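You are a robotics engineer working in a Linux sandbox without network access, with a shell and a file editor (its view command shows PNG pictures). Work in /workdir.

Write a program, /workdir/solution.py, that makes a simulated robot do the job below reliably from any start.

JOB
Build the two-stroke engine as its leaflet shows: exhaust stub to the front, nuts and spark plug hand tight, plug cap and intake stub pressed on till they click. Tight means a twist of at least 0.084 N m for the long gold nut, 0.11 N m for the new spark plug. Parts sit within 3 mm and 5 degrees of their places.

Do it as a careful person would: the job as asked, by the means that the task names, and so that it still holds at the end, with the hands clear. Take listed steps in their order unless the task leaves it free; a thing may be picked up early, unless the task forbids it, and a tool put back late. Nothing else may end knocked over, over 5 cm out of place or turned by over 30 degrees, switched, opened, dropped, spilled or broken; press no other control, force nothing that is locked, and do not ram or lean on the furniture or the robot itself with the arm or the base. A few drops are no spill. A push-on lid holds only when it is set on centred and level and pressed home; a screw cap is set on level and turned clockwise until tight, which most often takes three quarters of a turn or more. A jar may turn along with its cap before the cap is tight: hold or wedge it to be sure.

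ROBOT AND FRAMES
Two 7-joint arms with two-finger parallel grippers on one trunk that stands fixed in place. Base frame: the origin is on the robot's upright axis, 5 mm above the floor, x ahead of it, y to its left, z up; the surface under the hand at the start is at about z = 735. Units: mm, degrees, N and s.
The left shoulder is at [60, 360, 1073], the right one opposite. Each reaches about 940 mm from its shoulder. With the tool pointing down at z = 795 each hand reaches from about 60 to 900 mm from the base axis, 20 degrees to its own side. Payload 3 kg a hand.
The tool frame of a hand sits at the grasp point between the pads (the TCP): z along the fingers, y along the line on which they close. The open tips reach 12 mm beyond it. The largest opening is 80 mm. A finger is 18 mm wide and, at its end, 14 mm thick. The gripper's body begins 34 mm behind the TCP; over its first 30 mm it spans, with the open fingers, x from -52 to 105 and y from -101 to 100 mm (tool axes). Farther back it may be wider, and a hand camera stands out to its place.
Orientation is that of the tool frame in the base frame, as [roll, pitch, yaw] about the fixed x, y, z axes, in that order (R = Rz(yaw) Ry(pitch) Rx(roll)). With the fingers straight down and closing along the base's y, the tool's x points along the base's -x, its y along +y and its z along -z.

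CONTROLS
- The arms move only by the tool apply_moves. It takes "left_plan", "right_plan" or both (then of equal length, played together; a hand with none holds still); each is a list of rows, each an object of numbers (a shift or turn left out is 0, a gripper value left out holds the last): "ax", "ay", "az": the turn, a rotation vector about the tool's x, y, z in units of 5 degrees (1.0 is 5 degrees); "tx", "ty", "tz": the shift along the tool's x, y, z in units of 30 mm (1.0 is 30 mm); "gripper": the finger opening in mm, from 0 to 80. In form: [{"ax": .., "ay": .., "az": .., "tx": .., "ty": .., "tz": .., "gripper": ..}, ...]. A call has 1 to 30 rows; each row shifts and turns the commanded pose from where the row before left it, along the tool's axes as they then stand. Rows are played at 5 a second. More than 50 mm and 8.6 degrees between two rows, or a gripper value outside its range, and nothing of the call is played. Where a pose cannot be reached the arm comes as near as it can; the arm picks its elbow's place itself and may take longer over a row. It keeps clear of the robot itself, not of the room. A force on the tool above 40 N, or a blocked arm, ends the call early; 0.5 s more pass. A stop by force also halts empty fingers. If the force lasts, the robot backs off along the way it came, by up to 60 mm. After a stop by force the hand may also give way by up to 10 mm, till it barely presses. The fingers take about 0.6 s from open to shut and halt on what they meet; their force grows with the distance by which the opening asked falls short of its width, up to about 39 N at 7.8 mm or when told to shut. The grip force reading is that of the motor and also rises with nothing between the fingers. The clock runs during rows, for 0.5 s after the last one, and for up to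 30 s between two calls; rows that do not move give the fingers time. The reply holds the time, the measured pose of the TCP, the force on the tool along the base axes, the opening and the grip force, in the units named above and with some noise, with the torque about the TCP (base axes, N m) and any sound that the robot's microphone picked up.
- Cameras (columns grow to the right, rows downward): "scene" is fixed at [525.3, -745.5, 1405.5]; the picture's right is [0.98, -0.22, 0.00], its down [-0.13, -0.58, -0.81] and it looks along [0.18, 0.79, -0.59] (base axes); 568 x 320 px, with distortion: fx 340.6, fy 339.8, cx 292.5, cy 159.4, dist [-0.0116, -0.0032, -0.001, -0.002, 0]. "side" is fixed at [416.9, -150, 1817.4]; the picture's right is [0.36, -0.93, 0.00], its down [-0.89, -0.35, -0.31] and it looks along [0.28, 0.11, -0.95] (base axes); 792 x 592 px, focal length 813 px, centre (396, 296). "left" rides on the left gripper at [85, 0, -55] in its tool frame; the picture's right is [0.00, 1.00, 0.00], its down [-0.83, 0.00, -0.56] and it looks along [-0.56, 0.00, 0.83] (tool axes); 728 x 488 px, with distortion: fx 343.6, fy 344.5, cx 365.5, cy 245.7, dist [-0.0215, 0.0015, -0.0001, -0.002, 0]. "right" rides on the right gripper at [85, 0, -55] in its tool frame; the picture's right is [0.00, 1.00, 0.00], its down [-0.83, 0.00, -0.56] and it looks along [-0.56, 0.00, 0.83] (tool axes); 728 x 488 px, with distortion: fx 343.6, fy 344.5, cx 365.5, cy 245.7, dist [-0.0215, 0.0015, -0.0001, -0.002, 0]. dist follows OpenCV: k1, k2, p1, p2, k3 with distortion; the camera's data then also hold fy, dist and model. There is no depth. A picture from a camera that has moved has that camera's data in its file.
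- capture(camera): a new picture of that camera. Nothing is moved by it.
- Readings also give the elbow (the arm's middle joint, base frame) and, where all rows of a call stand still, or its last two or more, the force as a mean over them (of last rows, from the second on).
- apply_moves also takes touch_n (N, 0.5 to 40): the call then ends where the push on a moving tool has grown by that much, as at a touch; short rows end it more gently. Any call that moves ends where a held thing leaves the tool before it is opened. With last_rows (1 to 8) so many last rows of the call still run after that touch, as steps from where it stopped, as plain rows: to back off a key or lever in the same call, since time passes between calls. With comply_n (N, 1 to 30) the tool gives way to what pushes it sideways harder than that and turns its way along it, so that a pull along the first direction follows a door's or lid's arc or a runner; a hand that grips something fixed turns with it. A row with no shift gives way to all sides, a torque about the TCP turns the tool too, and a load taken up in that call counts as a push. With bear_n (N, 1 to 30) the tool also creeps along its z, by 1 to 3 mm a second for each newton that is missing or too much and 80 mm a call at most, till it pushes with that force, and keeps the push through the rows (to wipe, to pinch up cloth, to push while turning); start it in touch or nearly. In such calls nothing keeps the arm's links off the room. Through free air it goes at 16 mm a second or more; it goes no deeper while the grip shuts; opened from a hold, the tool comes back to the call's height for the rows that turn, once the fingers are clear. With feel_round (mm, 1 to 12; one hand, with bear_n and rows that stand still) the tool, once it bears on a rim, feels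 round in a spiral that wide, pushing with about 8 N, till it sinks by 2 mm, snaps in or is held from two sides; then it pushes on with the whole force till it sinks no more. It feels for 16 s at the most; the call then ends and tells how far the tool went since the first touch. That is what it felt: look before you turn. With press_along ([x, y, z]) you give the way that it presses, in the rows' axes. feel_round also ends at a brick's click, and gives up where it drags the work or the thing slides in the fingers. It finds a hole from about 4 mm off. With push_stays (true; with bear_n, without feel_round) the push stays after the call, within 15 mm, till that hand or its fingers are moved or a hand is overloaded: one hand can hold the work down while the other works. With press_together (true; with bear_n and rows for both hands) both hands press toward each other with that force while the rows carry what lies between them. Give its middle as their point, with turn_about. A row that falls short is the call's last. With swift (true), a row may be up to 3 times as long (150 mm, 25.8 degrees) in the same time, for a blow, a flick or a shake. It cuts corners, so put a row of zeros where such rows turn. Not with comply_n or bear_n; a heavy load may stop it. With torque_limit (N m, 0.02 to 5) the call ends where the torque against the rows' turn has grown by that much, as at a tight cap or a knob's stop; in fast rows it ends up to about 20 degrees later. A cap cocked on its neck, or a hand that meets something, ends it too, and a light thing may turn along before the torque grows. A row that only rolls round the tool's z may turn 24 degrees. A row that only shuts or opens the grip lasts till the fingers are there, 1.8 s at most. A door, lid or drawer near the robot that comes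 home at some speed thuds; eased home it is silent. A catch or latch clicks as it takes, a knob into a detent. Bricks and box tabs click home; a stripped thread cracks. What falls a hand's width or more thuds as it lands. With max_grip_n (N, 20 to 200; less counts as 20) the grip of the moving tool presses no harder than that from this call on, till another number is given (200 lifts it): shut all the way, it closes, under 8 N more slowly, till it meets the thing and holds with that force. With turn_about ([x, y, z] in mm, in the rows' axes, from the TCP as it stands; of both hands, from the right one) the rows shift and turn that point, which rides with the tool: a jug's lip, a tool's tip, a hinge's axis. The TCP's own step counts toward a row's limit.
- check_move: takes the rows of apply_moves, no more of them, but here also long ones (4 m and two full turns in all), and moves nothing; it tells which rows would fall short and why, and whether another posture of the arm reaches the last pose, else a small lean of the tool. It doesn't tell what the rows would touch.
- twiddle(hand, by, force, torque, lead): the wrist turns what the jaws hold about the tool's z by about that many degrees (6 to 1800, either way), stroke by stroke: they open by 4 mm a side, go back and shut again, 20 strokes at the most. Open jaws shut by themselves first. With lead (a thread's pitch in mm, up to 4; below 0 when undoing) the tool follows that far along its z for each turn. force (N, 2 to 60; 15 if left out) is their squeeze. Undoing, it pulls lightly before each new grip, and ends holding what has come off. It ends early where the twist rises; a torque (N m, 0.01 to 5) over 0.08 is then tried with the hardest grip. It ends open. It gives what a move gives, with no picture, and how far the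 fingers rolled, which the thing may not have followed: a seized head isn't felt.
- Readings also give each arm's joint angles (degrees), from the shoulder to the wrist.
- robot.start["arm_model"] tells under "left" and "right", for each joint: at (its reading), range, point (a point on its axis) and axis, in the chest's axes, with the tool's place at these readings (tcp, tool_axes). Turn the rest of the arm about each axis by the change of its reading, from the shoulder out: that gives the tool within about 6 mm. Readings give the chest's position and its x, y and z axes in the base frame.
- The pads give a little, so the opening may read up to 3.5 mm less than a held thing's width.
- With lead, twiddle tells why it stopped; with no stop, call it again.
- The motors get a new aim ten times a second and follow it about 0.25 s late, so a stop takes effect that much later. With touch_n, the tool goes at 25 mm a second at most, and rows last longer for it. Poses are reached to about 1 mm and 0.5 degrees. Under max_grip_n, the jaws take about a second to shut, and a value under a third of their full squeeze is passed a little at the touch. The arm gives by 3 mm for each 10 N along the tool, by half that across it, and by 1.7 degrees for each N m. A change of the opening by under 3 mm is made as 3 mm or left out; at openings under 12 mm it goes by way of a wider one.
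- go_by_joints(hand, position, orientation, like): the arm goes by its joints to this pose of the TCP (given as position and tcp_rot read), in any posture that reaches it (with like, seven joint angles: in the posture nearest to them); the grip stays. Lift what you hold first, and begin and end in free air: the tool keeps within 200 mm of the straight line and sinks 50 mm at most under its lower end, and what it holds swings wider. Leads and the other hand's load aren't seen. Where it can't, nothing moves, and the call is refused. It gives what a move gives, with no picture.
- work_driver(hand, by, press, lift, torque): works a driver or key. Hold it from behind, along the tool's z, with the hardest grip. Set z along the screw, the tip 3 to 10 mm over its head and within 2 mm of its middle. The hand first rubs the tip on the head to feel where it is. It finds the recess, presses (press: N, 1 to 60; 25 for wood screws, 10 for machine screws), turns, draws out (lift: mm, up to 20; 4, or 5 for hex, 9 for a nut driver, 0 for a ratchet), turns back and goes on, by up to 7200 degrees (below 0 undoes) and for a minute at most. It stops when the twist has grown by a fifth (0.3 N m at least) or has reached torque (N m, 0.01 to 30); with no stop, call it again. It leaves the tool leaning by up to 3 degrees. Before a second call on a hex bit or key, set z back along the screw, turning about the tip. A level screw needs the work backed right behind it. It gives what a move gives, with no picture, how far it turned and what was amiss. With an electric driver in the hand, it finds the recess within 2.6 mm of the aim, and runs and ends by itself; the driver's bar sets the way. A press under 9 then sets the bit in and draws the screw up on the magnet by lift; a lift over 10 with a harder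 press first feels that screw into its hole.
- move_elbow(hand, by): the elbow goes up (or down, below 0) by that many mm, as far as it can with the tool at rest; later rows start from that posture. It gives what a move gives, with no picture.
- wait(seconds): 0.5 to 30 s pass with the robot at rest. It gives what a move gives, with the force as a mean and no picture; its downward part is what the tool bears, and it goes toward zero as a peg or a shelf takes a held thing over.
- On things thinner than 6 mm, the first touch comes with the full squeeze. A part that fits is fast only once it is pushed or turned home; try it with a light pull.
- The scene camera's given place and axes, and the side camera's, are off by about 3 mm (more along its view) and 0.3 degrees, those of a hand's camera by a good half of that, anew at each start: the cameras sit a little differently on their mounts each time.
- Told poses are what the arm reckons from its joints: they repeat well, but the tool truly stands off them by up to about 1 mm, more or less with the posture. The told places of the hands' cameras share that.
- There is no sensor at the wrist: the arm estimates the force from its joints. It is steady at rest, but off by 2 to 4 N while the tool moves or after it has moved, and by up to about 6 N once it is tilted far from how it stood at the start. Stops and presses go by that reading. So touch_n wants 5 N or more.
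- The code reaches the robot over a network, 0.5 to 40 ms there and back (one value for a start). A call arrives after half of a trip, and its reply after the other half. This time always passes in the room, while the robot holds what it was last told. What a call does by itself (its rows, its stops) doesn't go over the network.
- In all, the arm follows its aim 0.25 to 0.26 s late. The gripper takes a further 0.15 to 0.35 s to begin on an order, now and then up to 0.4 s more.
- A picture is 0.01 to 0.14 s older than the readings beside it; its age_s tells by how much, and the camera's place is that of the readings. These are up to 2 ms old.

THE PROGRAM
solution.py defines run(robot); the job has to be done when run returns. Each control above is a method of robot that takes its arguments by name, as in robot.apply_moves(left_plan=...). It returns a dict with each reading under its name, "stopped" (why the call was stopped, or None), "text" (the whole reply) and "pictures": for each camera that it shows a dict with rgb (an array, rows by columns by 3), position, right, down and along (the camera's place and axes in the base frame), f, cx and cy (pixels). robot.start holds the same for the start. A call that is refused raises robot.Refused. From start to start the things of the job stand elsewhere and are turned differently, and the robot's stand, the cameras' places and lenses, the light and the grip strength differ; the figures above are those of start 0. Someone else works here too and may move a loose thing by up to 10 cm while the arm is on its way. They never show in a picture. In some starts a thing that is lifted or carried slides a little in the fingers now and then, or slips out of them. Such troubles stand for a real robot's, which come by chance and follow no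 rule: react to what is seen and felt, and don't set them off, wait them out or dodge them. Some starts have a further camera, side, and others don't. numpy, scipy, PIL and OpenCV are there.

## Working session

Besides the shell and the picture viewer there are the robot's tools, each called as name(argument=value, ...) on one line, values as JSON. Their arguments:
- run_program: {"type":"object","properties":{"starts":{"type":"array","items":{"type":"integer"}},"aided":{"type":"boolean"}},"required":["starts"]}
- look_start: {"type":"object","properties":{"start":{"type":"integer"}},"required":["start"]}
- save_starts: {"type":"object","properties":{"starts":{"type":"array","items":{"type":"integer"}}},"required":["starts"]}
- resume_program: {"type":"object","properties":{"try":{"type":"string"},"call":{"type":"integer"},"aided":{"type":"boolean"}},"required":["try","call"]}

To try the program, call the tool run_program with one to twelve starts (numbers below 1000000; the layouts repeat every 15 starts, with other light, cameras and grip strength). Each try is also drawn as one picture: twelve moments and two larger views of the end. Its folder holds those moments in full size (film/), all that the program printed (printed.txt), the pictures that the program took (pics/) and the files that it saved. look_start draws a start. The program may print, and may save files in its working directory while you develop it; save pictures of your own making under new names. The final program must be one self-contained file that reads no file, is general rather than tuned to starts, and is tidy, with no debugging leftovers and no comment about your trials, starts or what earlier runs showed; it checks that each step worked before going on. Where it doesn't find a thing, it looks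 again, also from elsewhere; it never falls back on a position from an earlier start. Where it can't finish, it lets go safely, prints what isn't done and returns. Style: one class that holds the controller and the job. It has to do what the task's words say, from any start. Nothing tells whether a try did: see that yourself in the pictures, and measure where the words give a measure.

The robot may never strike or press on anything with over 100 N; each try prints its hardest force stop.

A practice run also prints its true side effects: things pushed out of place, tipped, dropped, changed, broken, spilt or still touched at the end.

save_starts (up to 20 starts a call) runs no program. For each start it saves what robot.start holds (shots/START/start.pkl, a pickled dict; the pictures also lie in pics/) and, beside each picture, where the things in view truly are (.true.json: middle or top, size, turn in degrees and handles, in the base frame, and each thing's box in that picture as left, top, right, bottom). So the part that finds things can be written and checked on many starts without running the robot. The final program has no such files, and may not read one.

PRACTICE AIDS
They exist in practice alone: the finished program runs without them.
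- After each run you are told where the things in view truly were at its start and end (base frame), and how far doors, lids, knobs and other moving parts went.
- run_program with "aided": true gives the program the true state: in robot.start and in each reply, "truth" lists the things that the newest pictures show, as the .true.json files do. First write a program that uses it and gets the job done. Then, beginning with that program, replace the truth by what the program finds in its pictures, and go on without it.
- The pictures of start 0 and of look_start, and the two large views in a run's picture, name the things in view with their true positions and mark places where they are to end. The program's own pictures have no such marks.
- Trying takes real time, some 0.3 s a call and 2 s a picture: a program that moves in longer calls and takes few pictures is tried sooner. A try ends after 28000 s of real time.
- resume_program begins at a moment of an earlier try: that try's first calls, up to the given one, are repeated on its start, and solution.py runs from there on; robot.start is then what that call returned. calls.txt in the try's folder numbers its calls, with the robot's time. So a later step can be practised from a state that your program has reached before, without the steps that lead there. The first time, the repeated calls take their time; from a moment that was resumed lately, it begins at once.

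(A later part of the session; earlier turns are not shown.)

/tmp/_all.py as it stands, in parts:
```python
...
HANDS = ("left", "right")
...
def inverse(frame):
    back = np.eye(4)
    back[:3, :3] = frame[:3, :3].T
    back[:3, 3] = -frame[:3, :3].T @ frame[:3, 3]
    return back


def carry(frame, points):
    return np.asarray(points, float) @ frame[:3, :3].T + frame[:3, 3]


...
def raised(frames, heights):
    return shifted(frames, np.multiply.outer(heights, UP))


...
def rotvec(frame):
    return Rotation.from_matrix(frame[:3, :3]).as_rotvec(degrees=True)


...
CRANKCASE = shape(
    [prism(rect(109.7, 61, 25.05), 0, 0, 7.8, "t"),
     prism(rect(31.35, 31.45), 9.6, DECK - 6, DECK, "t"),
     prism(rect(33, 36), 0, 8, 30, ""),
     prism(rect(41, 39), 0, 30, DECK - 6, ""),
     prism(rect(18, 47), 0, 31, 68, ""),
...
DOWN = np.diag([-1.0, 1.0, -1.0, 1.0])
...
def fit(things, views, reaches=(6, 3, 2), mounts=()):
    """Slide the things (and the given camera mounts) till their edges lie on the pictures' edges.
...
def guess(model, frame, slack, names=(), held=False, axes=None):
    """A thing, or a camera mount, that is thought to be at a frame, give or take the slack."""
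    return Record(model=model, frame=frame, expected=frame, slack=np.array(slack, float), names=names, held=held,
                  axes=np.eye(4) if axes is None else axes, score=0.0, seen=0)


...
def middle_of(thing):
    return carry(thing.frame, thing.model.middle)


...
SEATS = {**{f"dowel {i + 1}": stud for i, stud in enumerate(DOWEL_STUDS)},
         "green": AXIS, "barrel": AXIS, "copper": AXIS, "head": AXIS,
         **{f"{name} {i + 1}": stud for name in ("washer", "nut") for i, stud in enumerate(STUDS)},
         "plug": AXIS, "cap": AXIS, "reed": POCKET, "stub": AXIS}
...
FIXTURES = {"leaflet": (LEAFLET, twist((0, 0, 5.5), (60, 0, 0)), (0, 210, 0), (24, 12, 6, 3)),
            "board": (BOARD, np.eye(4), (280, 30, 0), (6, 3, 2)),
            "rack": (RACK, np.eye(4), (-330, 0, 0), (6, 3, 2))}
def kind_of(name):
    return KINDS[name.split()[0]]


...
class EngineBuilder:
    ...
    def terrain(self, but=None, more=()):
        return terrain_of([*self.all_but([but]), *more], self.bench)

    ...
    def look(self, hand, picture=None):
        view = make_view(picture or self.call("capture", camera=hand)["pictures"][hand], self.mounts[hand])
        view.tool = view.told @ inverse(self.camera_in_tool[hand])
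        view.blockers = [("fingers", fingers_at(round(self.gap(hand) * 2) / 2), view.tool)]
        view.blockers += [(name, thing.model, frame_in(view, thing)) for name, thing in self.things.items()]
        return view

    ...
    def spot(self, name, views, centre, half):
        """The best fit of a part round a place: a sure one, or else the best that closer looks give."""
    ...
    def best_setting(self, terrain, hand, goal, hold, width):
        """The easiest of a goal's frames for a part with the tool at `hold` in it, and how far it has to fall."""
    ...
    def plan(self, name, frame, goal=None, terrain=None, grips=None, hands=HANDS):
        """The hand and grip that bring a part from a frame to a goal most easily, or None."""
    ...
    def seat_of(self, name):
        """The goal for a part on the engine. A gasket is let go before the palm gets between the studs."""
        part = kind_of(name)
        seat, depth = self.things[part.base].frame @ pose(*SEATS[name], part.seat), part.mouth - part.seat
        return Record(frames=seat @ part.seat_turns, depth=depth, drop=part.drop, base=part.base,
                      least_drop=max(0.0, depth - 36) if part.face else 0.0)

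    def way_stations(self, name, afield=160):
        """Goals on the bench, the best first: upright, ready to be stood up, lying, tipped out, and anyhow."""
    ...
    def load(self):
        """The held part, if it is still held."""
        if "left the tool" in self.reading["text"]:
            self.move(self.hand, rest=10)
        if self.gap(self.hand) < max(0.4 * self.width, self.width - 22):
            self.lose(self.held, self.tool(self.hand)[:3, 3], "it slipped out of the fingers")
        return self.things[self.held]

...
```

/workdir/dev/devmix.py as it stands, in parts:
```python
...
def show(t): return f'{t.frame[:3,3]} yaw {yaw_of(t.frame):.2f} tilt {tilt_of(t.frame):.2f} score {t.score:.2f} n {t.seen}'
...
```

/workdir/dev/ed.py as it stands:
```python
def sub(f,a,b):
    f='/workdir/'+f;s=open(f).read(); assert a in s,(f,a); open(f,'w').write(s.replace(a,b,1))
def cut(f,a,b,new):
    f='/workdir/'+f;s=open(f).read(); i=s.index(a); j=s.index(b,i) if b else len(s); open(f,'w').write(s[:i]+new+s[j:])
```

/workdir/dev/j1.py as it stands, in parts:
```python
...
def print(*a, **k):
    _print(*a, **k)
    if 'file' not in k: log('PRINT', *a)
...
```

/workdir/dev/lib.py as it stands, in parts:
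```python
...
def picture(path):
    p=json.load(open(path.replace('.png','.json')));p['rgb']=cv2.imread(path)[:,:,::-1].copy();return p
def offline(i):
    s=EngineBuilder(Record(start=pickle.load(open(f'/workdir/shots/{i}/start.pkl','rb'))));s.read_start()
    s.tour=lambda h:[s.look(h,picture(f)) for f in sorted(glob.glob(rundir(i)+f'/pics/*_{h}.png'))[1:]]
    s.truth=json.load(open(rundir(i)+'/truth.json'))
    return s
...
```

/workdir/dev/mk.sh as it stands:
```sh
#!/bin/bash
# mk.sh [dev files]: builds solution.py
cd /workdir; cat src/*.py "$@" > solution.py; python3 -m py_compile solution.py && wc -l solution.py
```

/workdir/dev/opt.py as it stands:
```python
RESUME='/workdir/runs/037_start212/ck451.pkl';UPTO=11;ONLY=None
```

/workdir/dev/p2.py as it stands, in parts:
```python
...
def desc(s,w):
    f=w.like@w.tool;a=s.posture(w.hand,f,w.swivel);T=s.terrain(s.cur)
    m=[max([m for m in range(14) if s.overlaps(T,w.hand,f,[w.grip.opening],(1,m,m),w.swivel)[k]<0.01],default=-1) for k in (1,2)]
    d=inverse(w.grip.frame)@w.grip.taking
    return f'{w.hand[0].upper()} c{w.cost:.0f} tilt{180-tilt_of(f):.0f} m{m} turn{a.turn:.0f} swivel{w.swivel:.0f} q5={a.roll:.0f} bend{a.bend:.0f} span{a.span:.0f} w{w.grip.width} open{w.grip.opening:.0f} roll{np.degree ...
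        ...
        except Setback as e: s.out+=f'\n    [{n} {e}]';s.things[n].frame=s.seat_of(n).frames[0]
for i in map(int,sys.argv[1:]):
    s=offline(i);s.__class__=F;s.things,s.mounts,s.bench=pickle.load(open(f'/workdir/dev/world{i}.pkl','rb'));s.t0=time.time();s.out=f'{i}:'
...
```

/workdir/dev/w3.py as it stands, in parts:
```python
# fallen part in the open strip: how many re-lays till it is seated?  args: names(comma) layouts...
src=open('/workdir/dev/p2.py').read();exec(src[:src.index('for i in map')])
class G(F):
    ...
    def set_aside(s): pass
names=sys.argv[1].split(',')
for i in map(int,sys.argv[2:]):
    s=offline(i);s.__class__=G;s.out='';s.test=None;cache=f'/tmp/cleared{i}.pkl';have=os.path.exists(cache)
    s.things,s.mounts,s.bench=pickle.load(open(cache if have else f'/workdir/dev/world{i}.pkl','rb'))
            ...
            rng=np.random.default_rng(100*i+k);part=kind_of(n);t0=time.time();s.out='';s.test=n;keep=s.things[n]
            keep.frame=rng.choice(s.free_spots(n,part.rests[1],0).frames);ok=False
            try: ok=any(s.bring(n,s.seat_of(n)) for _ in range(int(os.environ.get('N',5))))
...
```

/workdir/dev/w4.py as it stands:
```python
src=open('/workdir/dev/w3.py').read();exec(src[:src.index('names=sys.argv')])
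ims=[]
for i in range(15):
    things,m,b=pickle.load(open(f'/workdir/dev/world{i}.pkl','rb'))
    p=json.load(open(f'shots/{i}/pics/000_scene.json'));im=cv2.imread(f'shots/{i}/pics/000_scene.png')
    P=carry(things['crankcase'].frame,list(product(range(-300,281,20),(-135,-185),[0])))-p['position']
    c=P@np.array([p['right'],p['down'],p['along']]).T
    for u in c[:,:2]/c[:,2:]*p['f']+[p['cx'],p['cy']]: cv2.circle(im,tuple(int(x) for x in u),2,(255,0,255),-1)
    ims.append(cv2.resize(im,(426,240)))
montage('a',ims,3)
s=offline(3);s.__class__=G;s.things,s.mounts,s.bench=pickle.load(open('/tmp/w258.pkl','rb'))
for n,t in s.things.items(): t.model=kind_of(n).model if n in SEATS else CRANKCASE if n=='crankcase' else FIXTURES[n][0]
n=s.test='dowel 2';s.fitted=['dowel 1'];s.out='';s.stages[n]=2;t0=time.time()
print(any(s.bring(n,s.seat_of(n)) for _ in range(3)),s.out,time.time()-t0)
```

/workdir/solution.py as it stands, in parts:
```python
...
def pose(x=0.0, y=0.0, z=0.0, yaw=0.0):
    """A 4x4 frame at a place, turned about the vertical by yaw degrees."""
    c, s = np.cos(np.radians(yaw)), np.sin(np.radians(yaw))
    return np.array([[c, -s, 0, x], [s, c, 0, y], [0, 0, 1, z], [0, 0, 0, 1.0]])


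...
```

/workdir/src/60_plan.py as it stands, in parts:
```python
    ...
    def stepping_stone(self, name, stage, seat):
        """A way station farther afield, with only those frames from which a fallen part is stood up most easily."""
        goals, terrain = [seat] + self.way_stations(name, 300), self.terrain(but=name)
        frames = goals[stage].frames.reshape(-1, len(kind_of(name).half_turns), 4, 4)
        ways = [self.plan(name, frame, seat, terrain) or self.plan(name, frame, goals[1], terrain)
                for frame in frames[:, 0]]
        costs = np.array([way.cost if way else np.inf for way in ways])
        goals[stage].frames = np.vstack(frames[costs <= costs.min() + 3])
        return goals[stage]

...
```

View /workdir/view/a.png

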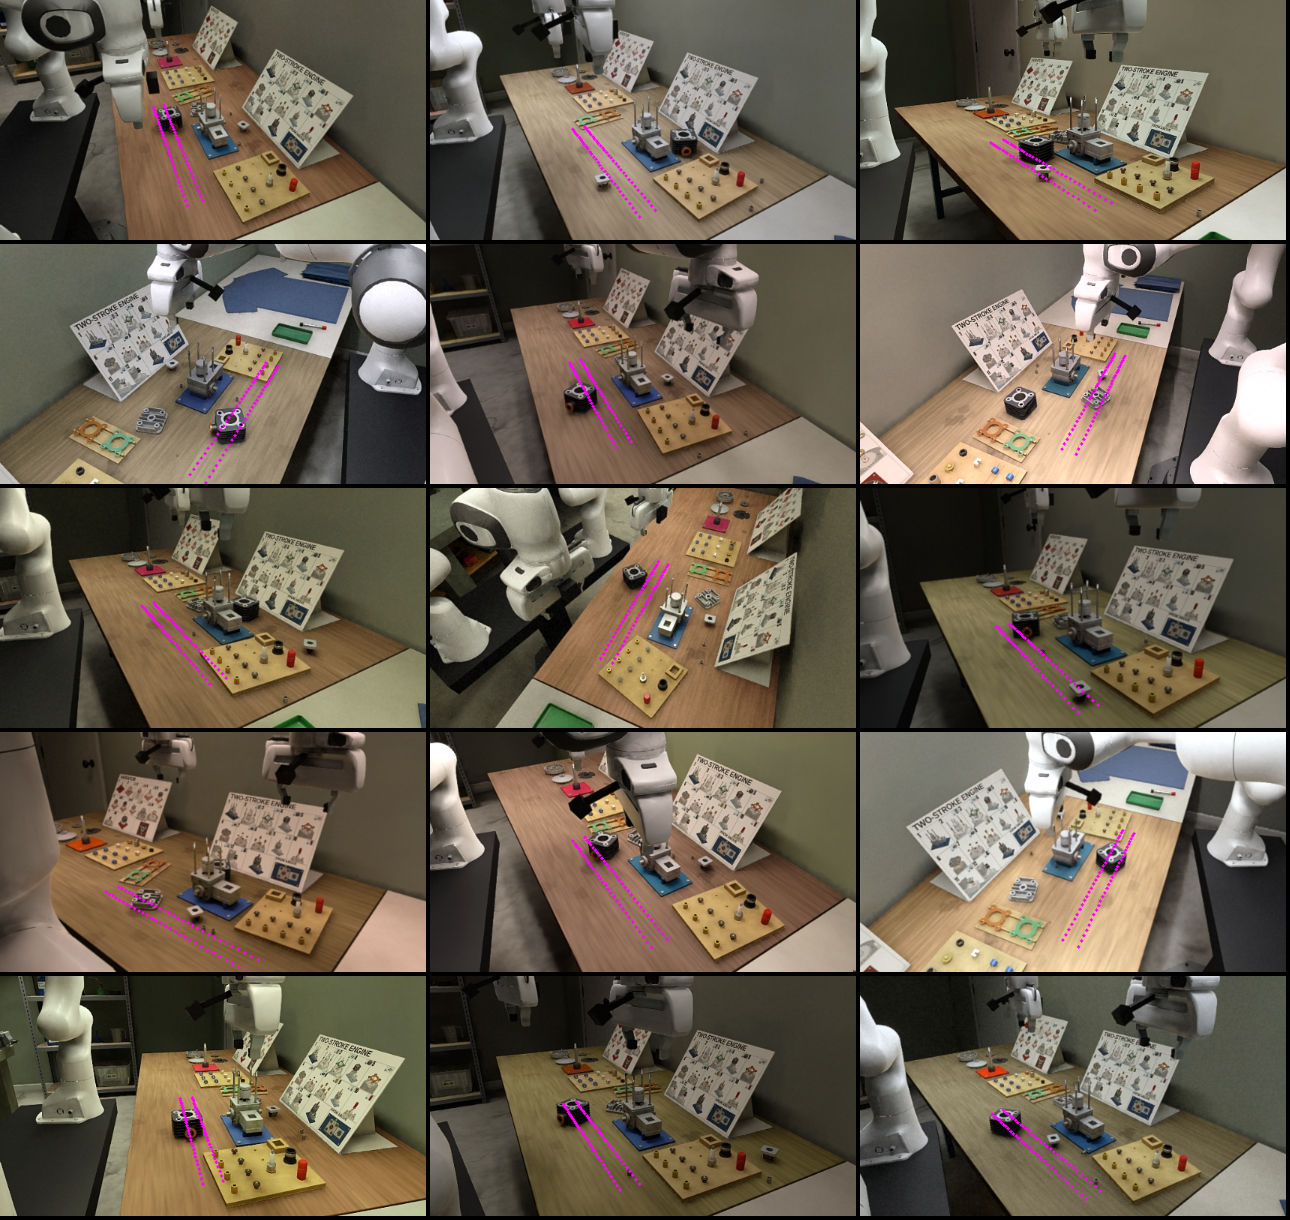

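```bash
cd /workdir; export OMP_NUM_THREADS=1; cat dev/j1.py; cat dev/devmix.py | head -80; sed -n 345,362p runs/052_start258/calls.txt | cut -c1-160; (N=4 timeout 1500 python dev/w3.py "dowel 2,nut 2,plug,cap,reed,stub" 5 13 6 7 14 > /tmp/w3a.txt 2>&1 &)
```

```text
def wrapm(name, after):
    old = getattr(EngineBuilder, name)
    def new(s, *a, **k):
        t0 = time.process_time(); r = old(s, *a, **k); s.dt = time.process_time() - t0
        after(s, r, *a, **k); return r
    setattr(Dev, name, new)
def rel(s, f): return fs(inverse(s.things['crankcase'].frame) @ f)
def ttilt(f): return f'{np.degrees(np.arccos(min(1,-f[2,2]))):.0f}'
def real_wrist(s, w):
    return f"turn err {SIDE[w.hand] * (s.reading[w.hand + '_joint angles'][6] + 45) - s.posture(w.hand, s.tool(w.hand), w.swivel).turn:.1f}"
def dway(s, r, n):
    f = r.like @ r.tool; a = s.posture(r.hand, f, r.swivel)
    return f'{r.hand} c{r.cost:.0f} det{getattr(r,"detour",9)} tilt {ttilt(f)} grip {ttilt(r.grip.frame)} w{r.grip.width} yaw {yaw_of(f):.0f} turn {a.turn:.0f} span {a.span:.0f} open {r.grip.opening:.0f}' + f' CRAMPED swivel {r.swivel:.0f}' * bool(r.cramped)
wrapm('next_way', lambda s, r, n, *a, **k: log('PLAN', n, r and dway(s, r, n), f'{s.dt:.0f}s'))
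wrapm('last_resort', lambda s, r, n: log('PLAN', n, r and dway(s, r, n), 'LAST', f'{s.dt:.0f}s'))
wrapm('approach', lambda s, r, n, w: log(' at', show(s.things[n]), real_wrist(s, w) if w.cost > 8 else ''))
wrapm('check_hold', lambda s, r: log(f' hold #{s.ncall}', fs(DOWN @ s.load().frame), f'{s.load().score:.2f}/{s.load().seen}', 'firm' if s.load().slack[0] < .05 else 'LOOSE', s.gap(s.hand)))
wrapm('line_up', lambda s, r, *a: log(' line_up', r and (rel(s, r.frame), f'drop {r.drop:.1f}')))
wrapm('lower', lambda s, r, f, hs, e: log(f' lower {r} {e:.1f}', fs(inverse(f) @ s.tool(s.hand) @ s.load().frame)))
wrapm('on_guide', lambda s, r, n, v, *a, **k: log(f' guide #{s.ncall} h {r.height:.1f}', rel(s, r.frame), f'{r.score:.2f}/{r.seen}'))
wrapm('ring_shows', lambda s, r, n, V: [log(f' ring #{s.ncall}', r, colour_of(v, s.seat_of(n).frames[0], kind_of(n).face, n), s.colours[n], colour_of(v, raised(s.things['head'].frame, 23.7), 10.5, n) if 'head' in s.fitted else '') for v in V])
wrapm('work_in', lambda s, r, n: log(' worked', [(round(c[2] - s.bench - 7.5, 1), t) for c, _, t in s.tr('dowel')]))
wrapm('spot', lambda s, r, n, *a, **k: True and log(f' spot #{s.ncall}', n, r.model is not None and show(r)))
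wrapm('survey', lambda s, r: s.save('survey'))
_print = print
def print(*a, **k):
    _print(*a, **k)
    if 'file' not in k: log('PRINT', *a)
def _install(s, n):
    s.save(n); log(time.ctime())
    return EngineBuilder.install(s, n)
Dev.install = _install
def _lose(s, n, *a):
    log(f' LOSE #{s.ncall}', n, a[0], s.tr(kind_of(n).label.split()[-1])); EngineBuilder.lose(s, n, *a)
Dev.lose = _lose
def _search(s, n):
    s.nsearch = getattr(s, 'nsearch', 0)
    if s.nsearch >= 2: raise RuntimeError('search failed twice')
    s.save('search')
    try: EngineBuilder.search(s, n)
    except Setback: s.nsearch += 1; raise
    finally: log(' TRUE', s.tr(kind_of(n).label.split()[-1]))
Dev.search = _search
def run(robot):
    s = Dev(robot)
    try:
        if RESUME:
            s.restore(RESUME)
            for n in list(SEATS)[len(s.fitted):UPTO]: s.install(n)
        else:
            s.read_start(); s.survey(); s.clear_the_engine()
            for n in ONLY or list(SEATS)[:UPTO]: s.install(n)
    except Exception as e: log(traceback.format_exc()); print('FAILED', repr(e))
    for h in HANDS: s.park(h)
    print('fitted', len(s.fitted))
wrapm('best_stroke', lambda s, r, n, h, k: log(' STROKE', n, h, f'c{r.cost:.1f} sw{r.swivel:.0f}', [rel(s, e @ k) for e in r.poses[1:3]], f'{s.dt:.0f}s'))
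wrapm('push_out', lambda s, r, n: log(f' PUSHED #{s.ncall}', r))

import pickle, time, json, os, traceback
np.set_printoptions(precision=2, suppress=True, linewidth=200)
_LOG = open('log.txt', 'w', buffering=1)
def log(*a): print(*a, file=_LOG)
def tilt_of(frame):
    return np.degrees(np.arccos(np.clip(frame[2, 2], -1, 1)))


def fs(f): return f'{f[:3,3]} r{rotvec(f)}'
def show(t): return f'{t.frame[:3,3]} yaw {yaw_of(t.frame):.2f} tilt {tilt_of(t.frame):.2f} score {t.score:.2f} n {t.seen}'
class Dev(EngineBuilder):
    ncall = 0; truth = (); verbose = True
    def call(self, control, **a):
        r = super().call(control, **a); self.ncall += 1
        if r.get('truth'): self.truth = r['truth']
        if control == 'capture': self.pic = r['text'].strip(); return r
        h = a.get('hand') or ('left' if 'left_plan' in a else 'right')
        ex = [t[:330] for t in r['text'].split('\n') if not t.startswith(('left_', 'right_', 'clock', 'chest', 'right joints', 'left joints', 'stops so far', 'hardest press'))]
        opt = {k: v for k, v in a.items() if not k.endswith('_plan') and k not in ('hand', 'position', 'orientation', 'like')}
        if control == 'go_by_joints': log(f'  #{self.ncall} joints {h}', np.round(a['like']), np.round(np.array(r[h + '_joint angles']) - a['like']))
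        if ex or (self.verbose and opt and list(opt)!=['touch_n']):
            log(f'  #{self.ncall} {control} {h} {opt} p{r.get(h+"_position")} F{r.get(h+"_force")} gap {r.get(h+"_finger_gap")}/{r.get(h+"_finger_force")}', ' | '.join(ex).replace("the force on the tool changed by as much as was asked; the commanded pose now lies on the row's line, as far along as the tool got", 'TOUCH'))
        return r
    def tr(self, word):
        return [(t['centre'], t['yaw'], t['tilt']) for t in self.truth if word in t['name']]
    def save(self, tag):
        log(f'CHECKPOINT {tag} call {self.ncall} clock {self.reading["clock"]}')
        pickle.dump({k: v for k, v in self.__dict__.items() if k not in ('robot', 'reading', 'first_views')}, open(f'ck{self.ncall}.pkl', 'wb'))
    def restore(self, path):
        self.__dict__.update(pickle.load(open(path, 'rb')))
        if globals().get('FIRST'): self.first_views = pickle.load(open(FIRST, 'rb')); self.first_places = {'dowel 1': np.array([712., -135, 765]), 'dowel 2': np.array([827., -193, 757])}
        for n, t in self.things.items(): t.model = kind_of(n).model if n in SEATS else CRANKCASE if n == 'crankcase' else FIXTURES[n][0]
345 727.4 s apply_moves
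346 728.4 s apply_moves
347 730.1 s apply_moves
348 730.1 s capture
349 732.9 s apply_moves
350 733.8 s apply_moves
351 734.7 s apply_moves
352 734.7 s capture
353 736.4 s apply_moves
354 736.4 s capture
355 737.8 s apply_moves
356 738.5 s apply_moves
357 740.0 s apply_moves
358 740.0 s capture
359 741.7 s apply_moves
360 742.7 s apply_moves
361 743.5 s go_by_joints
362 745.4 s apply_moves
```

```bash
cd /workdir; ls runs/052_start258/pics | grep png | awk -F_ '$1>=290 && $1<=400' | tr '\n' ' '; echo; awk '$1>=280 && $1<=400 && /capture/{printf "%s ",$1}' runs/052_start258/calls.txt; echo; python - <<'E'
import json,glob
for f in sorted(glob.glob('/workdir/runs/052_start258/pics/3[2-7]?_*.json')):
    if 'true' in f: continue
    p=json.load(open(f));print(f[-14:],[round(x) for x in p['position']])
E
sed -n 325,380p runs/052_start258/calls.txt | awk '{printf "%s:%s:%s ",$1,$2,substr($4,1,3)}'
```

```text
294_left.png 303_left.png 305_left.png 309_left.png 313_left.png 317_left.png 322_left.png 331_left.png 333_left.png 335_left.png 339_left.png 343_left.png 346_left.png 350_left.png 359_left.png 362_left.png 364_left.png 368_left.png 372_left.png 378_left.png 387_left.png 391_left.png 393_left.png 397_left.png 
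281 286 294 296 298 302 306 309 313 321 324 326 330 334 340 348 352 354 358 363 367 376 379 381 385 390 398 
/322_left.json [465, 47, 818]
/331_left.json [465, 48, 882]
/333_left.json [465, 48, 838]
/335_left.json [464, 48, 813]
/339_left.json [464, 48, 845]
/343_left.json [466, 45, 832]
/346_left.json [465, 47, 817]
/350_left.json [462, 49, 819]
/359_left.json [464, 47, 882]
/362_left.json [466, 48, 838]
/364_left.json [467, 49, 813]
/368_left.json [468, 50, 845]
/372_left.json [464, 48, 828]
/378_left.json [464, 48, 817]
325:679.7:app 326:679.8:cap 327:680.7:app 328:681.4:app 329:682.9:app 330:682.9:cap 331:684.2:app 332:685.2:app 333:687.1:app 334:687.1:cap 335:688.3:app 336:689.2:app 337:689.9:app 338:690.6:app 339:691.3:app 340:691.3:cap 341:693.2:app 342:694.3:app 343:695.0:app 344:696.3:app 345:727.4:app 346:728.4:app 347:730.1:app 348:730.1:cap 349:732.9:app 350:733.8:app 351:734.7:app 352:734.7:cap 353:736.4:app 354:736.4:cap 355:737.8:app 356:738.5:app 357:740.0:app 358:740.0:cap 359:741.7:app 360:742.7:app 361:743.5:go_ 362:745.4:app 363:745.4:cap 364:746.5:app 365:747.2:app 366:747.9:app 367:747.9:cap 368:749.3:app 369:750.3:app 370:751.4:app 371:752.1:app 372:753.4:app 373:784.5:app 374:786.0:app 375:787.7:app 376:787.7:cap 377:790.5:app 378:791.4:app 379:791.4:cap 380:793.3:app 
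```

```bash
cd /workdir; export OMP_NUM_THREADS=1; grep -n "def offline" -A14 dev/lib.py; cat > dev/w5.py <<'E'
src=open('/workdir/dev/p2.py').read();exec(src[:src.index('for i in map')])
s=offline(3);fresh=s.mounts;s.things,_,s.bench=pickle.load(open('/tmp/w258.pkl','rb'))
for n,t in s.things.items(): t.model=kind_of(n).model if n in SEATS else CRANKCASE if n=='crankcase' else FIXTURES[n][0]
P=sorted(glob.glob('/workdir/runs/052_start258/pics/???_[lr]*.png'))[:16];print([p[-13:] for p in P])
V=[s.look(p.split('_')[-1][:-4],picture(p)) for p in P]
old=s.things['crankcase'].frame.copy();case=guess(CRANKCASE,old,[10,10,10,.003,.003,5],('crankcase',))
for v in V: v.blockers=v.blockers[:1]+[('crankcase',CRANKCASE,old)]
M=[s.mounts[h] for h in HANDS];fit([case],V,(12,7,4,3,2),M);print(show(case),old[:3,3])
for t in s.things.values(): t.frame=case.frame@inverse(old)@t.frame
s.bench=case.frame[2,3];s.fitted=['dowel 1'];s.stages={'dowel 2':2};s.hand='left'
pickle.dump({k:v for k,v in s.__dict__.items() if k not in('robot','reading','first_views','aim')},open('/workdir/dev/ck258.pkl','wb'))
E
python dev/w5.py; echo "RESUME='/workdir/dev/ck258.pkl';UPTO=2;ONLY=None" > dev/opt.py; dev/mk.sh dev/devmix.py dev/opt.py dev/j1.py; cat /tmp/w3a.txt
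```

```text
68:def offline(i):
69-    s=EngineBuilder(Record(start=pickle.load(open(f'/workdir/shots/{i}/start.pkl','rb'))));s.read_start()
70-    s.tour=lambda h:[s.look(h,picture(f)) for f in sorted(glob.glob(rundir(i)+f'/pics/*_{h}.png'))[1:]]
71-    s.truth=json.load(open(rundir(i)+'/truth.json'))
72-    return s
73-def calibrated(i):
74-    s=offline(i);things,s.mounts,sw=pickle.load(open(f'/tmp/cal{i}.pkl','rb'));s.things=things;s.bench=things['crankcase'].frame[2,3]
75-    V=[s.look(h,s.robot.start['pictures'][h]) for h in HANDS]+s.tour('left')+s.tour('right')
76-    for v,w in zip(V,sw): v.sway=w
77-    return s,V
['/000_left.png', '000_right.png', '/006_left.png', '/010_left.png', '/014_left.png', '/017_left.png', '/021_left.png', '/024_left.png', '/028_left.png', '034_right.png', '038_right.png', '042_right.png', '045_right.png', '049_right.png', '052_right.png', '056_right.png']
[664.32 -25.72 743.46] yaw -98.18 tilt 0.00 score 0.85 n 6400 [664.05 -26.02 746.  ]
2268 solution.py
5 dowel 2 ok  R11>SEAT | 1sTraceback (most recent call last):
  File "/workdir/dev/w5.py", line 11, in <module>
    pickle.dump({k:v for k,v in s.__dict__.items() if k not in('robot','reading','first_views','aim')},open('/workdir/dev/ck258.pkl','wb'))
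    ~~~~~~~~~~~^^^^^^^^^^^^^^^^^^^^^^^^^^^^^^^^^^^^^^^^^^^^^^^^^^^^^^^^^^^^^^^^^^^^^^^^^^^^^^^^^^^^^^^^^^^^^^^^^^^^^^^^^^^^^^^^^^^^^^^^^^^^
AttributeError: Can't get local object 'offline.<locals>.<lambda>'
```

```bash
cd /workdir; export OMP_NUM_THREADS=1; sed -i "s/'first_views','aim')/'first_views','aim','tour','truth')/" dev/w5.py; python dev/w5.py | tail -1; cat /tmp/w3a.txt
```

```text
[664.32 -25.72 743.46] yaw -98.18 tilt 0.00 score 0.85 n 6400 [664.05 -26.02 746.  ]
5 dowel 2 ok  R11>SEAT | 1s
```

resume_program(try="052_start258", call=344)

```text
start 258: the program ran to its end; ended at 840 s after 85 calls; force stops 0; side effects: none; picture: runs/053_start258/film.png
truly, at the start (base frame, mm): green base gasket middle [813.0, 275.0, 763.0], turned -98.0 degrees; copper head gasket middle [922.0, 260.0, 763.0], turned -98.0 degrees; finned cylinder barrel middle [524.0, 114.0, 777.0], turned 118.0 degrees; small finned head middle [764.0, 159.0, 759.0], turned -80.0 degrees; hollow dowel middle [751.0, -30.0, 753.0], turned 75.0 degrees; hollow dowel middle [537.0, -32.0, 753.0], turned 10.0 degrees; thick black washer middle [535.0, -197.0, 770.0], turned -97.0 degrees; thick black washer middle [530.0, -246.0, 770.0], turned -97.0 degrees; thick black washer middle [524.0, -296.0, 770.0], turned -97.0 degrees; thick black washer middle [518.0, -346.0, 770.0], turned -97.0 degrees; reed valve middle [829.0, -116.0, 762.0], turned -110.0 degrees; long gold nut middle [484.0, -190.0, 769.0], turned -96.0 degrees; long gold nut middle [478.0, -240.0, 769.0], turned -97.0 degrees; long gold nut middle [472.0, -290.0, 769.0], turned -97.0 degrees; long gold nut middle [466.0, -340.0, 769.0], turned -97.0 degrees; new spark plug middle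 [584.0, -303.0, 785.0], turned -97.0 degrees
truly, at the end (base frame, mm): green base gasket middle [813.0, 275.0, 763.0], turned -98.0 degrees; copper head gasket middle [922.0, 260.0, 763.0], turned -98.0 degrees; finned cylinder barrel middle [524.0, 114.0, 777.0], turned 118.0 degrees; small finned head middle [764.0, 159.0, 759.0], turned -80.0 degrees; hollow dowel middle [640.0, 6.0, 841.0], turned -47.0 degrees; hollow dowel middle [688.0, -57.0, 840.0], turned 76.0 degrees; thick black washer middle [535.0, -197.0, 770.0], turned -97.0 degrees; thick black washer middle [530.0, -246.0, 770.0], turned -97.0 degrees; thick black washer middle [524.0, -296.0, 770.0], turned -97.0 degrees; thick black washer middle [518.0, -346.0, 770.0], turned -97.0 degrees; reed valve middle [468.0, -67.0, 757.0], turned -40.0 degrees; long gold nut middle [484.0, -190.0, 769.0], turned -96.0 degrees; long gold nut middle [478.0, -240.0, 769.0], turned -97.0 degrees; long gold nut middle [472.0, -290.0, 769.0], turned -97.0 degrees; long gold nut middle [466.0, -340.0, 769.0], turned -97.0 degrees; new spark plug middle [584.0, -303.0, 785.0], turned -97.0 degrees
fitted 2
```

```bash
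cd /workdir; export OMP_NUM_THREADS=1; dev/mk.sh; grep -E "PLAN|line_up|lower|LOSE" runs/053_start258/log.txt | cut -c1-200; cat /tmp/w3a.txt; cat > dev/w6.py <<'E'
src=open('/workdir/dev/w3.py').read();exec(src[:src.index('names=sys.argv')])
i,n=int(sys.argv[1]),sys.argv[2]
s=offline(i);s.__class__=G;s.out='';s.test=s.cur=n;cache=f'/tmp/cleared{i}.pkl'
s.things,s.mounts,s.bench=pickle.load(open(cache,'rb'))
for m,t in s.things.items(): t.model=kind_of(m).model if m in SEATS else CRANKCASE if m=='crankcase' else FIXTURES[m][0]
for m in SEATS:
    if m==n: break
    s.things[m].frame=raised(s.seat_of(m).frames[0],-kind_of(m).thread);s.fitted.append(m)
C=s.things['crankcase'].frame;print(show(s.things['crankcase']),{m:np.round(carry(inverse(C),middle_of(s.things[m]))[:2]) for m in ('barrel','head','reed','board')})
T=s.terrain(n);seat=s.seat_of(n);W=s.way_stations(n,300);part=kind_of(n)
for g in part.grips:
    if g.cost>5: print(round(g.cost,1),g.width,np.round(rotvec(inverse(g.spot@DOWN)@g.taking)),np.round([s.best_setting(T,h,G_,g.frame,g.width).cost for G_ in (seat,W[0]) for h in HANDS],1))
for f in W[1].frames[::len(part.half_turns)]:
    w=s.plan(n,f,seat,T);w2=s.plan(n,f,W[0],T)
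    print(np.round(carry(inverse(C)@f,part.model.middle)),np.round(f[:3,2],1),w and desc(s,w),'|',w2 and desc(s,w2))
E
python dev/w6.py 5 "nut 2"
```

```text
2176 solution.py
PLAN dowel 2 left c29 det2 tilt 0 grip 90 w15 yaw 131 turn 35 span 518 open 25 111s
 line_up ('[-272.01 -126.01    5.3 ] r[106.13 -35.33 106.13]', 'drop 0.0')
 lower True 8.0 [ 0.65 -0.37 -0.25] r[ 0.2  -0.07  0.01]
PLAN dowel 2 left c10 det0 tilt 45 grip 45 w10.5 yaw -135 turn 69 span 567 open 20 1s
 line_up ('[-26.17 -27.27  87.63] r[-0. -0. 30.]', 'drop 36.0')
 lower True 101.0 [ 1.34 -1.88 30.38] r[ 0.58 -1.26  0.03]
5 dowel 2 ok  R11>SEAT | 1s
5 nut 2 ok  R1>(-33,-154)t90 R11>SEAT | 117s
5 plug ok  R8>SEAT | 1s
5 cap ok  L1>(-25,-202)t90 L9>SEAT | 58s
5 reed ok  L5>(120,-185)t0 R2>SEAT | 1s
5 stub ok  R6>SEAT | 0s
13 dowel 2 ok  R5>(56,-191)t90 R12>SEAT | 114s
13 nut 2 ok  R9>SEAT | 1s
13 plug ok  L8>SEAT | 1s
13 cap ok  L8>SEAT | 0s
13 reed ok  L2>(180,-185)t0 R3>SEAT | 1s
13 stub ok  R7>SEAT | 0s
6 dowel 2 ok  R16>SEAT | 233s
6 nut 2 ok  L10>SEAT | 1s
6 plug ok  L8>SEAT | 1s
6 cap ok  R1>(41,-198)t90 R8>SEAT | 60s
6 reed ok  L2>(20,-160)t0 L6>SEAT | 1s
6 stub ok  L5>(71,-200)t97 L9>(-189,-175)t97 R7>SEAT | 44s
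7 dowel 2 ok  R4>(86,-181)t90 L10>SEAT | 118s
7 nut 2 ok  R9>SEAT | 0s
7 plug ok  L8>SEAT | 1s
7 cap ok  L8>SEAT | 0s
7 reed ok  R12>(-140,-185)t0 R1>SEAT | 69s
7 stub ok  L10>SEAT | 0s
14 dowel 2 ok  L11>SEAT | 1s
14 nut 2 ok  R10>SEAT | 1s
[658.14 187.72 747.04] yaw -86.33 tilt 0.00 score 0.94 n 6101 {'barrel': array([-0., -9.]), 'head': array([0., 0.]), 'reed': array([  82., -138.]), 'board': array([297.,   4.])}
6.2 13 [ 0. 45. -0.] [0.5 1.  0.  0.9]
6.2 13 [ -0. -45.  -0.] [1.6 0.9 inf inf]
9.0 13 [ 0. 54.  0.] [0.9 0.9 0.9 1.4]
9.0 13 [ -0. -54.   0.] [2.4 1.3 inf inf]
6.2 14.5 [ 0. 45.  0.] [0.5 1.  0.  0.9]
6.2 14.5 [  0. -45.   0.] [1.3 0.9 inf inf]
9.0 14.5 [ 0. 54.  0.] [0.8 0.9 0.9 1.4]
9.0 14.5 [  0. -54.   0.] [1.7 1.3 inf inf]
9.0 14.5 [ 0. 70.  0.] [inf inf inf inf]
9.0 14.5 [  0. -70.   0.] [inf inf inf inf]
9.0 14.5 [ 0. 90.  0.] [inf inf inf inf]
9.0 14.5 [ -0. -90.  -0.] [inf inf inf inf]
[-299. -126.    7.] [-1. -0. -0.] L c11 tilt45 m[4, 13] turn39 swivel0 q5=8 bend78 span564 w14.5 open26 roll-0 bite0.7 | None
[-307. -141.    6.] [-0.7  0.7  0. ] L c10 tilt45 m[13, 13] turn25 swivel0 q5=37 bend63 span496 w14.5 open26 roll0 bite0.7 | None
[-294. -142.    6.] [-0.7 -0.7  0. ] L c9 tilt45 m[13, 13] turn57 swivel0 q5=17 bend73 span536 w14.5 open26 roll0 bite0.7 | None
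[-259. -151.    7.] [-1. -0. -0.] L c9 tilt45 m[13, 13] turn41 swivel0 q5=6 bend74 span536 w14.5 open26 roll-0 bite0.7 | None
[-267. -166.    6.] [-0.7  0.7  0. ] L c10 tilt45 m[13, 13] turn28 swivel0 q5=34 bend62 span475 w14.5 open26 roll0 bite0.7 | None
[-254. -167.    6.] [-0.7 -0.7  0. ] L c9 tilt45 m[13, 13] turn57 swivel0 q5=21 bend68 span501 w14.5 open26 roll0 bite0.7 | None
[-219. -176.    7.] [-1. -0. -0.] L c9 tilt45 m[13, 13] turn43 swivel0 q5=3 bend72 span510 w14.5 open26 roll-0 bite0.7 | None
[-227. -191.    6.] [-0.7  0.7  0. ] L c10 tilt45 m[13, 13] turn56 swivel0 q5=110 bend41 span346 w14.5 open26 roll0 bite0.7 | None
[-214. -192.    6.] [-0.7 -0.7  0. ] L c9 tilt45 m[13, 13] turn57 swivel0 q5=24 bend64 span469 w14.5 open26 roll0 bite0.7 | None
[-159. -126.    7.] [-1. -0. -0.] R c12 tilt45 m[13, 13] turn35 swivel0 q5=57 bend48 span708 w14.5 open26 roll0 bite0.7 | None
[-167. -141.    6.] [-0.7  0.7  0. ] None | None
[-154. -142.    6.] [-0.7 -0.7  0. ] L c10 tilt45 m[13, 13] turn62 swivel0 q5=29 bend67 span509 w14.5 open26 roll0 bite0.7 | None
[-119. -151.    7.] [-1. -0. -0.] R c10 tilt45 m[13, 13] turn23 swivel0 q5=66 bend43 span669 w14.5 open26 roll0 bite0.7 | None
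[-127. -166.    6.] [-0.7  0.7  0. ] None | None
[-114. -167.    6.] [-0.7 -0.7  0. ] L c10 tilt45 m[13, 13] turn62 swivel0 q5=33 bend63 span484 w14.5 open26 roll0 bite0.7 | None
[ -59. -151.    7.] [-1. -0. -0.] R c10 tilt45 m[13, 13] turn15 swivel0 q5=75 bend38 span627 w14.5 open26 roll0 bite0.7 | None
[ -67. -166.    6.] [-0.7  0.7  0. ] R c12 tilt45 m[13, 13] turn10 swivel0 q5=42 bend82 span712 w14.5 open26 roll0 bite0.7 | None
[ -54. -167.    6.] [-0.7 -0.7  0. ] L c13 tilt36 m[4, 13] turn19 swivel0 q5=91 bend33 span397 w14.5 open26 roll0 bite0.8 | None
```

```bash
cd /workdir; export OMP_NUM_THREADS=1; sed -i "s/part.rests\[1\],0/part.rests[min(int(os.environ.get('R',1)),len(part.rests)-1)],0/" dev/w3.py; tail -4 /tmp/w3a.txt; pkill -f dev/w3.py; (R=2 N=5 timeout 540 python dev/w3.py "washer 2,cap,reed,stub" 0 3 4 11 12 6 > /tmp/w3a.txt 2>&1 &); (R=3 N=5 timeout 240 python dev/w3.py "reed" 0 3 4 5 8 11 12; R=4 N=5 timeout 300 python dev/w3.py "reed" 0 3 4 5 8 11 12) > /tmp/w3b.txt 2>&1; cat /tmp/w3a.txt; echo; cat /tmp/w3b.txt
```

```text
7 reed ok  R12>(-140,-185)t0 R1>SEAT | 69s
7 stub ok  L10>SEAT | 0s
14 dowel 2 ok  L11>SEAT | 1s
14 nut 2 ok  R10>SEAT | 1s
0 washer 2 ok  R9>SEAT | 1s
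0 cap ok  L5>(-144,-207)t90 R8>SEAT | 55s
0 reed ok  R5>(-173,-144)t72 R2>SEAT | 57s
0 stub ok  L11>(-38,-182)t97 R7>SEAT | 23s
3 washer 2 ok  R9>SEAT | 0s
3 cap ok  L15>(-157,-158)t90 R8>SEAT | 48s
3 reed ok  L3>(-20,-160)t0 R5>SEAT | 1s
3 stub ok  R11>(78,-182)t97 R10>SEAT | 22s
4 washer 2 ok  L9>SEAT | 0s
4 cap ok  L14>(67,-204)t90 R8>SEAT | 46s
4 reed ok  R1>SEAT | 0s
4 stub ok  R10>(263,-203)t97 R5>(195,-170)t97 L8>(203,-203)t97 R8>SEAT | 66s
11 washer 2 ok  R9>SEAT | 0s
11 cap ok  L15>(-115,-182)t90 L7>SEAT | 46s
11 reed ok  R2>SEAT | 0s
11 stub ok  L11>(-64,-142)t97 R5>(-169,-151)t97 R7>SEAT | 41s
12 washer 2 ok  L8>SEAT | 0s
12 cap ok  L15>(64,-201)t90 R8>SEAT | 48s
12 reed ok  R1>SEAT | 0s
12 stub ok  R11>(60,-142)t97 L5>(73,-173)t97 L8>(-227,-148)t97 R8>SEAT | 65s
6 washer 2 ok  R9>SEAT | 0s

0 reed ok  L5>(150,-173)t82 L5>(260,-185)t0 R2>SEAT | 64s
3 reed ok  L5>(33,-195)t82 L5>(-20,-160)t0 R2>SEAT | 60s
4 reed ok  L5>(220,-185)t0 R2>SEAT | 1s
5 reed ok  L5>(131,-197)t82 L5>(120,-185)t0 R2>SEAT | 61s
0 reed ok  R14>(137,-176)t82 L4>(260,-185)t0 R2>SEAT | 80s
3 reed ok  L14>(-158,-151)t82 R4>(-160,-135)t0 R1>SEAT | 81s
4 reed ok  L14>(236,-182)t82 R4>(-160,-135)t0 R2>SEAT | 81s
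```

```bash
cd /workdir; export OMP_NUM_THREADS=1; pkill -f dev/w3.py; python - <<'E'
exec(open('dev/ed.py').read())
sub('src/60_plan.py','''        frames = goals[stage].frames.reshape(-1, len(kind_of(name).half_turns), 4, 4)
        ways = [self.plan(name, frame, seat, terrain) or self.plan(name, frame, goals[1], terrain)
                for frame in frames[:, 0]]
        costs = np.array([way.cost if way else np.inf for way in ways])
        goals[stage].frames = np.vstack(frames[costs <= costs.min() + 3])
''','''        pairs = goals[stage].frames.reshape(-1, 2, 4, 4)    # the two of a pair differ by half a turn of the part
        ways = [self.plan(name, frame, seat, terrain) or self.plan(name, frame, goals[1], terrain)
                for frame in pairs[:, 0]]
        costs = np.array([way.cost if way else np.inf for way in ways])
        goals[stage].frames = np.vstack(pairs[costs <= costs.min() + 3])
''')
E
cat > dev/w7.py <<'E'
exec(open('/workdir/dev/lib.py').read())
s=offline(3);s.things,s.mounts,s.bench=pickle.load(open('/tmp/w258.pkl','rb'))
for n,t in s.things.items(): t.model=kind_of(n).model if n in SEATS else CRANKCASE if n=='crankcase' else FIXTURES[n][0]
for n in ('dowel 2','green','barrel','head','washer 1','nut 1','plug','cap','reed','stub'):
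    o=[]
    for g in s.way_stations(n,300)[1:]:
        p=g.frames.reshape(-1,2,4,4);o.append((len(p),bool(np.allclose(p[:,0]@pose(yaw=180),p[:,1],atol=1e-6))))
    print(n,o)
E
python dev/w7.py; (python dev/w4.py > /tmp/w4.txt 2>&1; R=1 N=3 timeout 100 python dev/w3.py "stub" 4 11 >> /tmp/w4.txt 2>&1) & for r in 1 3 4; do R=$r N=3 timeout 75 python dev/w3.py "barrel" 0 3 5; done; wait; cat /tmp/w4.txt; dev/mk.sh; awk 'length>120' solution.py; diff old/solution_052.py solution.py
```

```text
dowel 2 [(36, True), (96, True), (96, True), (96, True)]
green []
barrel [(96, False), (72, False), (72, False), (96, False)]
head []
washer 1 [(24, True), (64, True), (64, True), (64, True)]
nut 1 [(36, True), (96, True), (96, True), (96, True)]
plug [(24, True), (64, True), (64, True), (64, True)]
cap [(15, True), (40, True), (40, True), (80, True)]
reed [(28, True), (96, True), (96, True), (128, True)]
stub [(15, True), (40, True), (40, True), (80, True)]
True  L2>(-266,-130)t90 L10>SEAT 130.2396264076233
4 stub ok  L5>(275,-195)t97 L8>(203,-203)t97 R8>SEAT | 46s
11 stub ok  L5>(76,-169)t97 R9>(-36,-203)t97 R8>SEAT | 46s
2176 solution.py
1689c1689
<     def way_stations(self, name):
---
>     def way_stations(self, name, afield=160):
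1699c1699
<         return [self.free_spots(name, frames, drop) for frames, drop in choices if len(frames)]
---
>         return [self.free_spots(name, frames, drop, afield) for frames, drop in choices if len(frames)]
1701,1702c1701,1712
<     def free_spots(self, name, rests, drop):
<         """A goal on the bench in front of the crankcase, well away from other things."""
---
>     def stepping_stone(self, name, stage, seat):
>         """A way station farther afield, with only those frames from which a fallen part is stood up most easily."""
>         goals, terrain = [seat] + self.way_stations(name, 300), self.terrain(but=name)
>         pairs = goals[stage].frames.reshape(-1, 2, 4, 4)    # the two of a pair differ by half a turn of the part
>         ways = [self.plan(name, frame, seat, terrain) or self.plan(name, frame, goals[1], terrain)
>                 for frame in pairs[:, 0]]
>         costs = np.array([way.cost if way else np.inf for way in ways])
>         goals[stage].frames = np.vstack(pairs[costs <= costs.min() + 3])
>         return goals[stage]
> 
>     def free_spots(self, name, rests, drop, afield=160):
>         """A goal on the bench in front of the crankcase, up to afield mm to its left, well away from other things."""
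1704c1714
<         spots = carry(self.things["crankcase"].frame, list(product(range(-160, 281, 20), (-135, -160, -185), [0])))
---
>         spots = carry(self.things["crankcase"].frame, list(product(range(-afield, 281, 20), (-135, -160, -185), [0])))
2029a2040,2042
>         if seat and way and way.detour >= max(2, self.stages.get(name, np.inf)):    # it was laid down thus in vain
>             goals.insert(0, (way.detour, self.stepping_stone(name, way.detour, seat)))
>             way = self.plan(name, self.things[name].frame, goals[0][1]) or way
```

```bash
cd /workdir; export OMP_NUM_THREADS=1; (for r in 1 3; do R=$r N=1 timeout 270 python dev/w3.py "barrel" 0 ; done > /tmp/w3a.txt 2>&1) & for r in 4 2; do R=$r N=1 timeout 270 python dev/w3.py "barrel" 3; done; wait; cat /tmp/w3a.txt
```

```text
3 barrel LOOP  L11>(-147,-214)t90 | 36s
3 barrel LOOP  L1>(-148,-204)t42 | 87s
0 barrel LOOP  L1>(-172,-204)t42 | 92s
0 barrel LOOP  L1>(-162,-199)t42 | 88s
044: doubt-once OK. 045 = first clean run (248-257)
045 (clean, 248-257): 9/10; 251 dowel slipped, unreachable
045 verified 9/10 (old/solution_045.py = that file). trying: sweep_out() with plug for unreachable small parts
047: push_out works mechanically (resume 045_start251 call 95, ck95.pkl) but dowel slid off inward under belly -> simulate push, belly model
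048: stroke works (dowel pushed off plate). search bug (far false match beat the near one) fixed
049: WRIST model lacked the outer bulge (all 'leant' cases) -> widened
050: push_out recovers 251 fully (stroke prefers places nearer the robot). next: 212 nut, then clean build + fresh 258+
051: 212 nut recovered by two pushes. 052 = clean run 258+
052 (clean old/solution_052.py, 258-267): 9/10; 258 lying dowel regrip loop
```

```bash
cd /workdir; dev/mk.sh; python -c "import ast;ast.parse(open('solution.py').read())"; grep -c -E "open\(|pickle|Dev|RESUME" solution.py; cp solution.py old/solution_054.py; rm -rf old/src_054; cp -r src old/src_054; pgrep -f dev/w; df -h . | tail -1; free -m | head -2
```

```text
2176 solution.py
0
/dev/vda        252G   18G   64G  22% /
               total        used        free      shared  buff/cache   available
Mem:            3984         394        3360          13         512        3590
```

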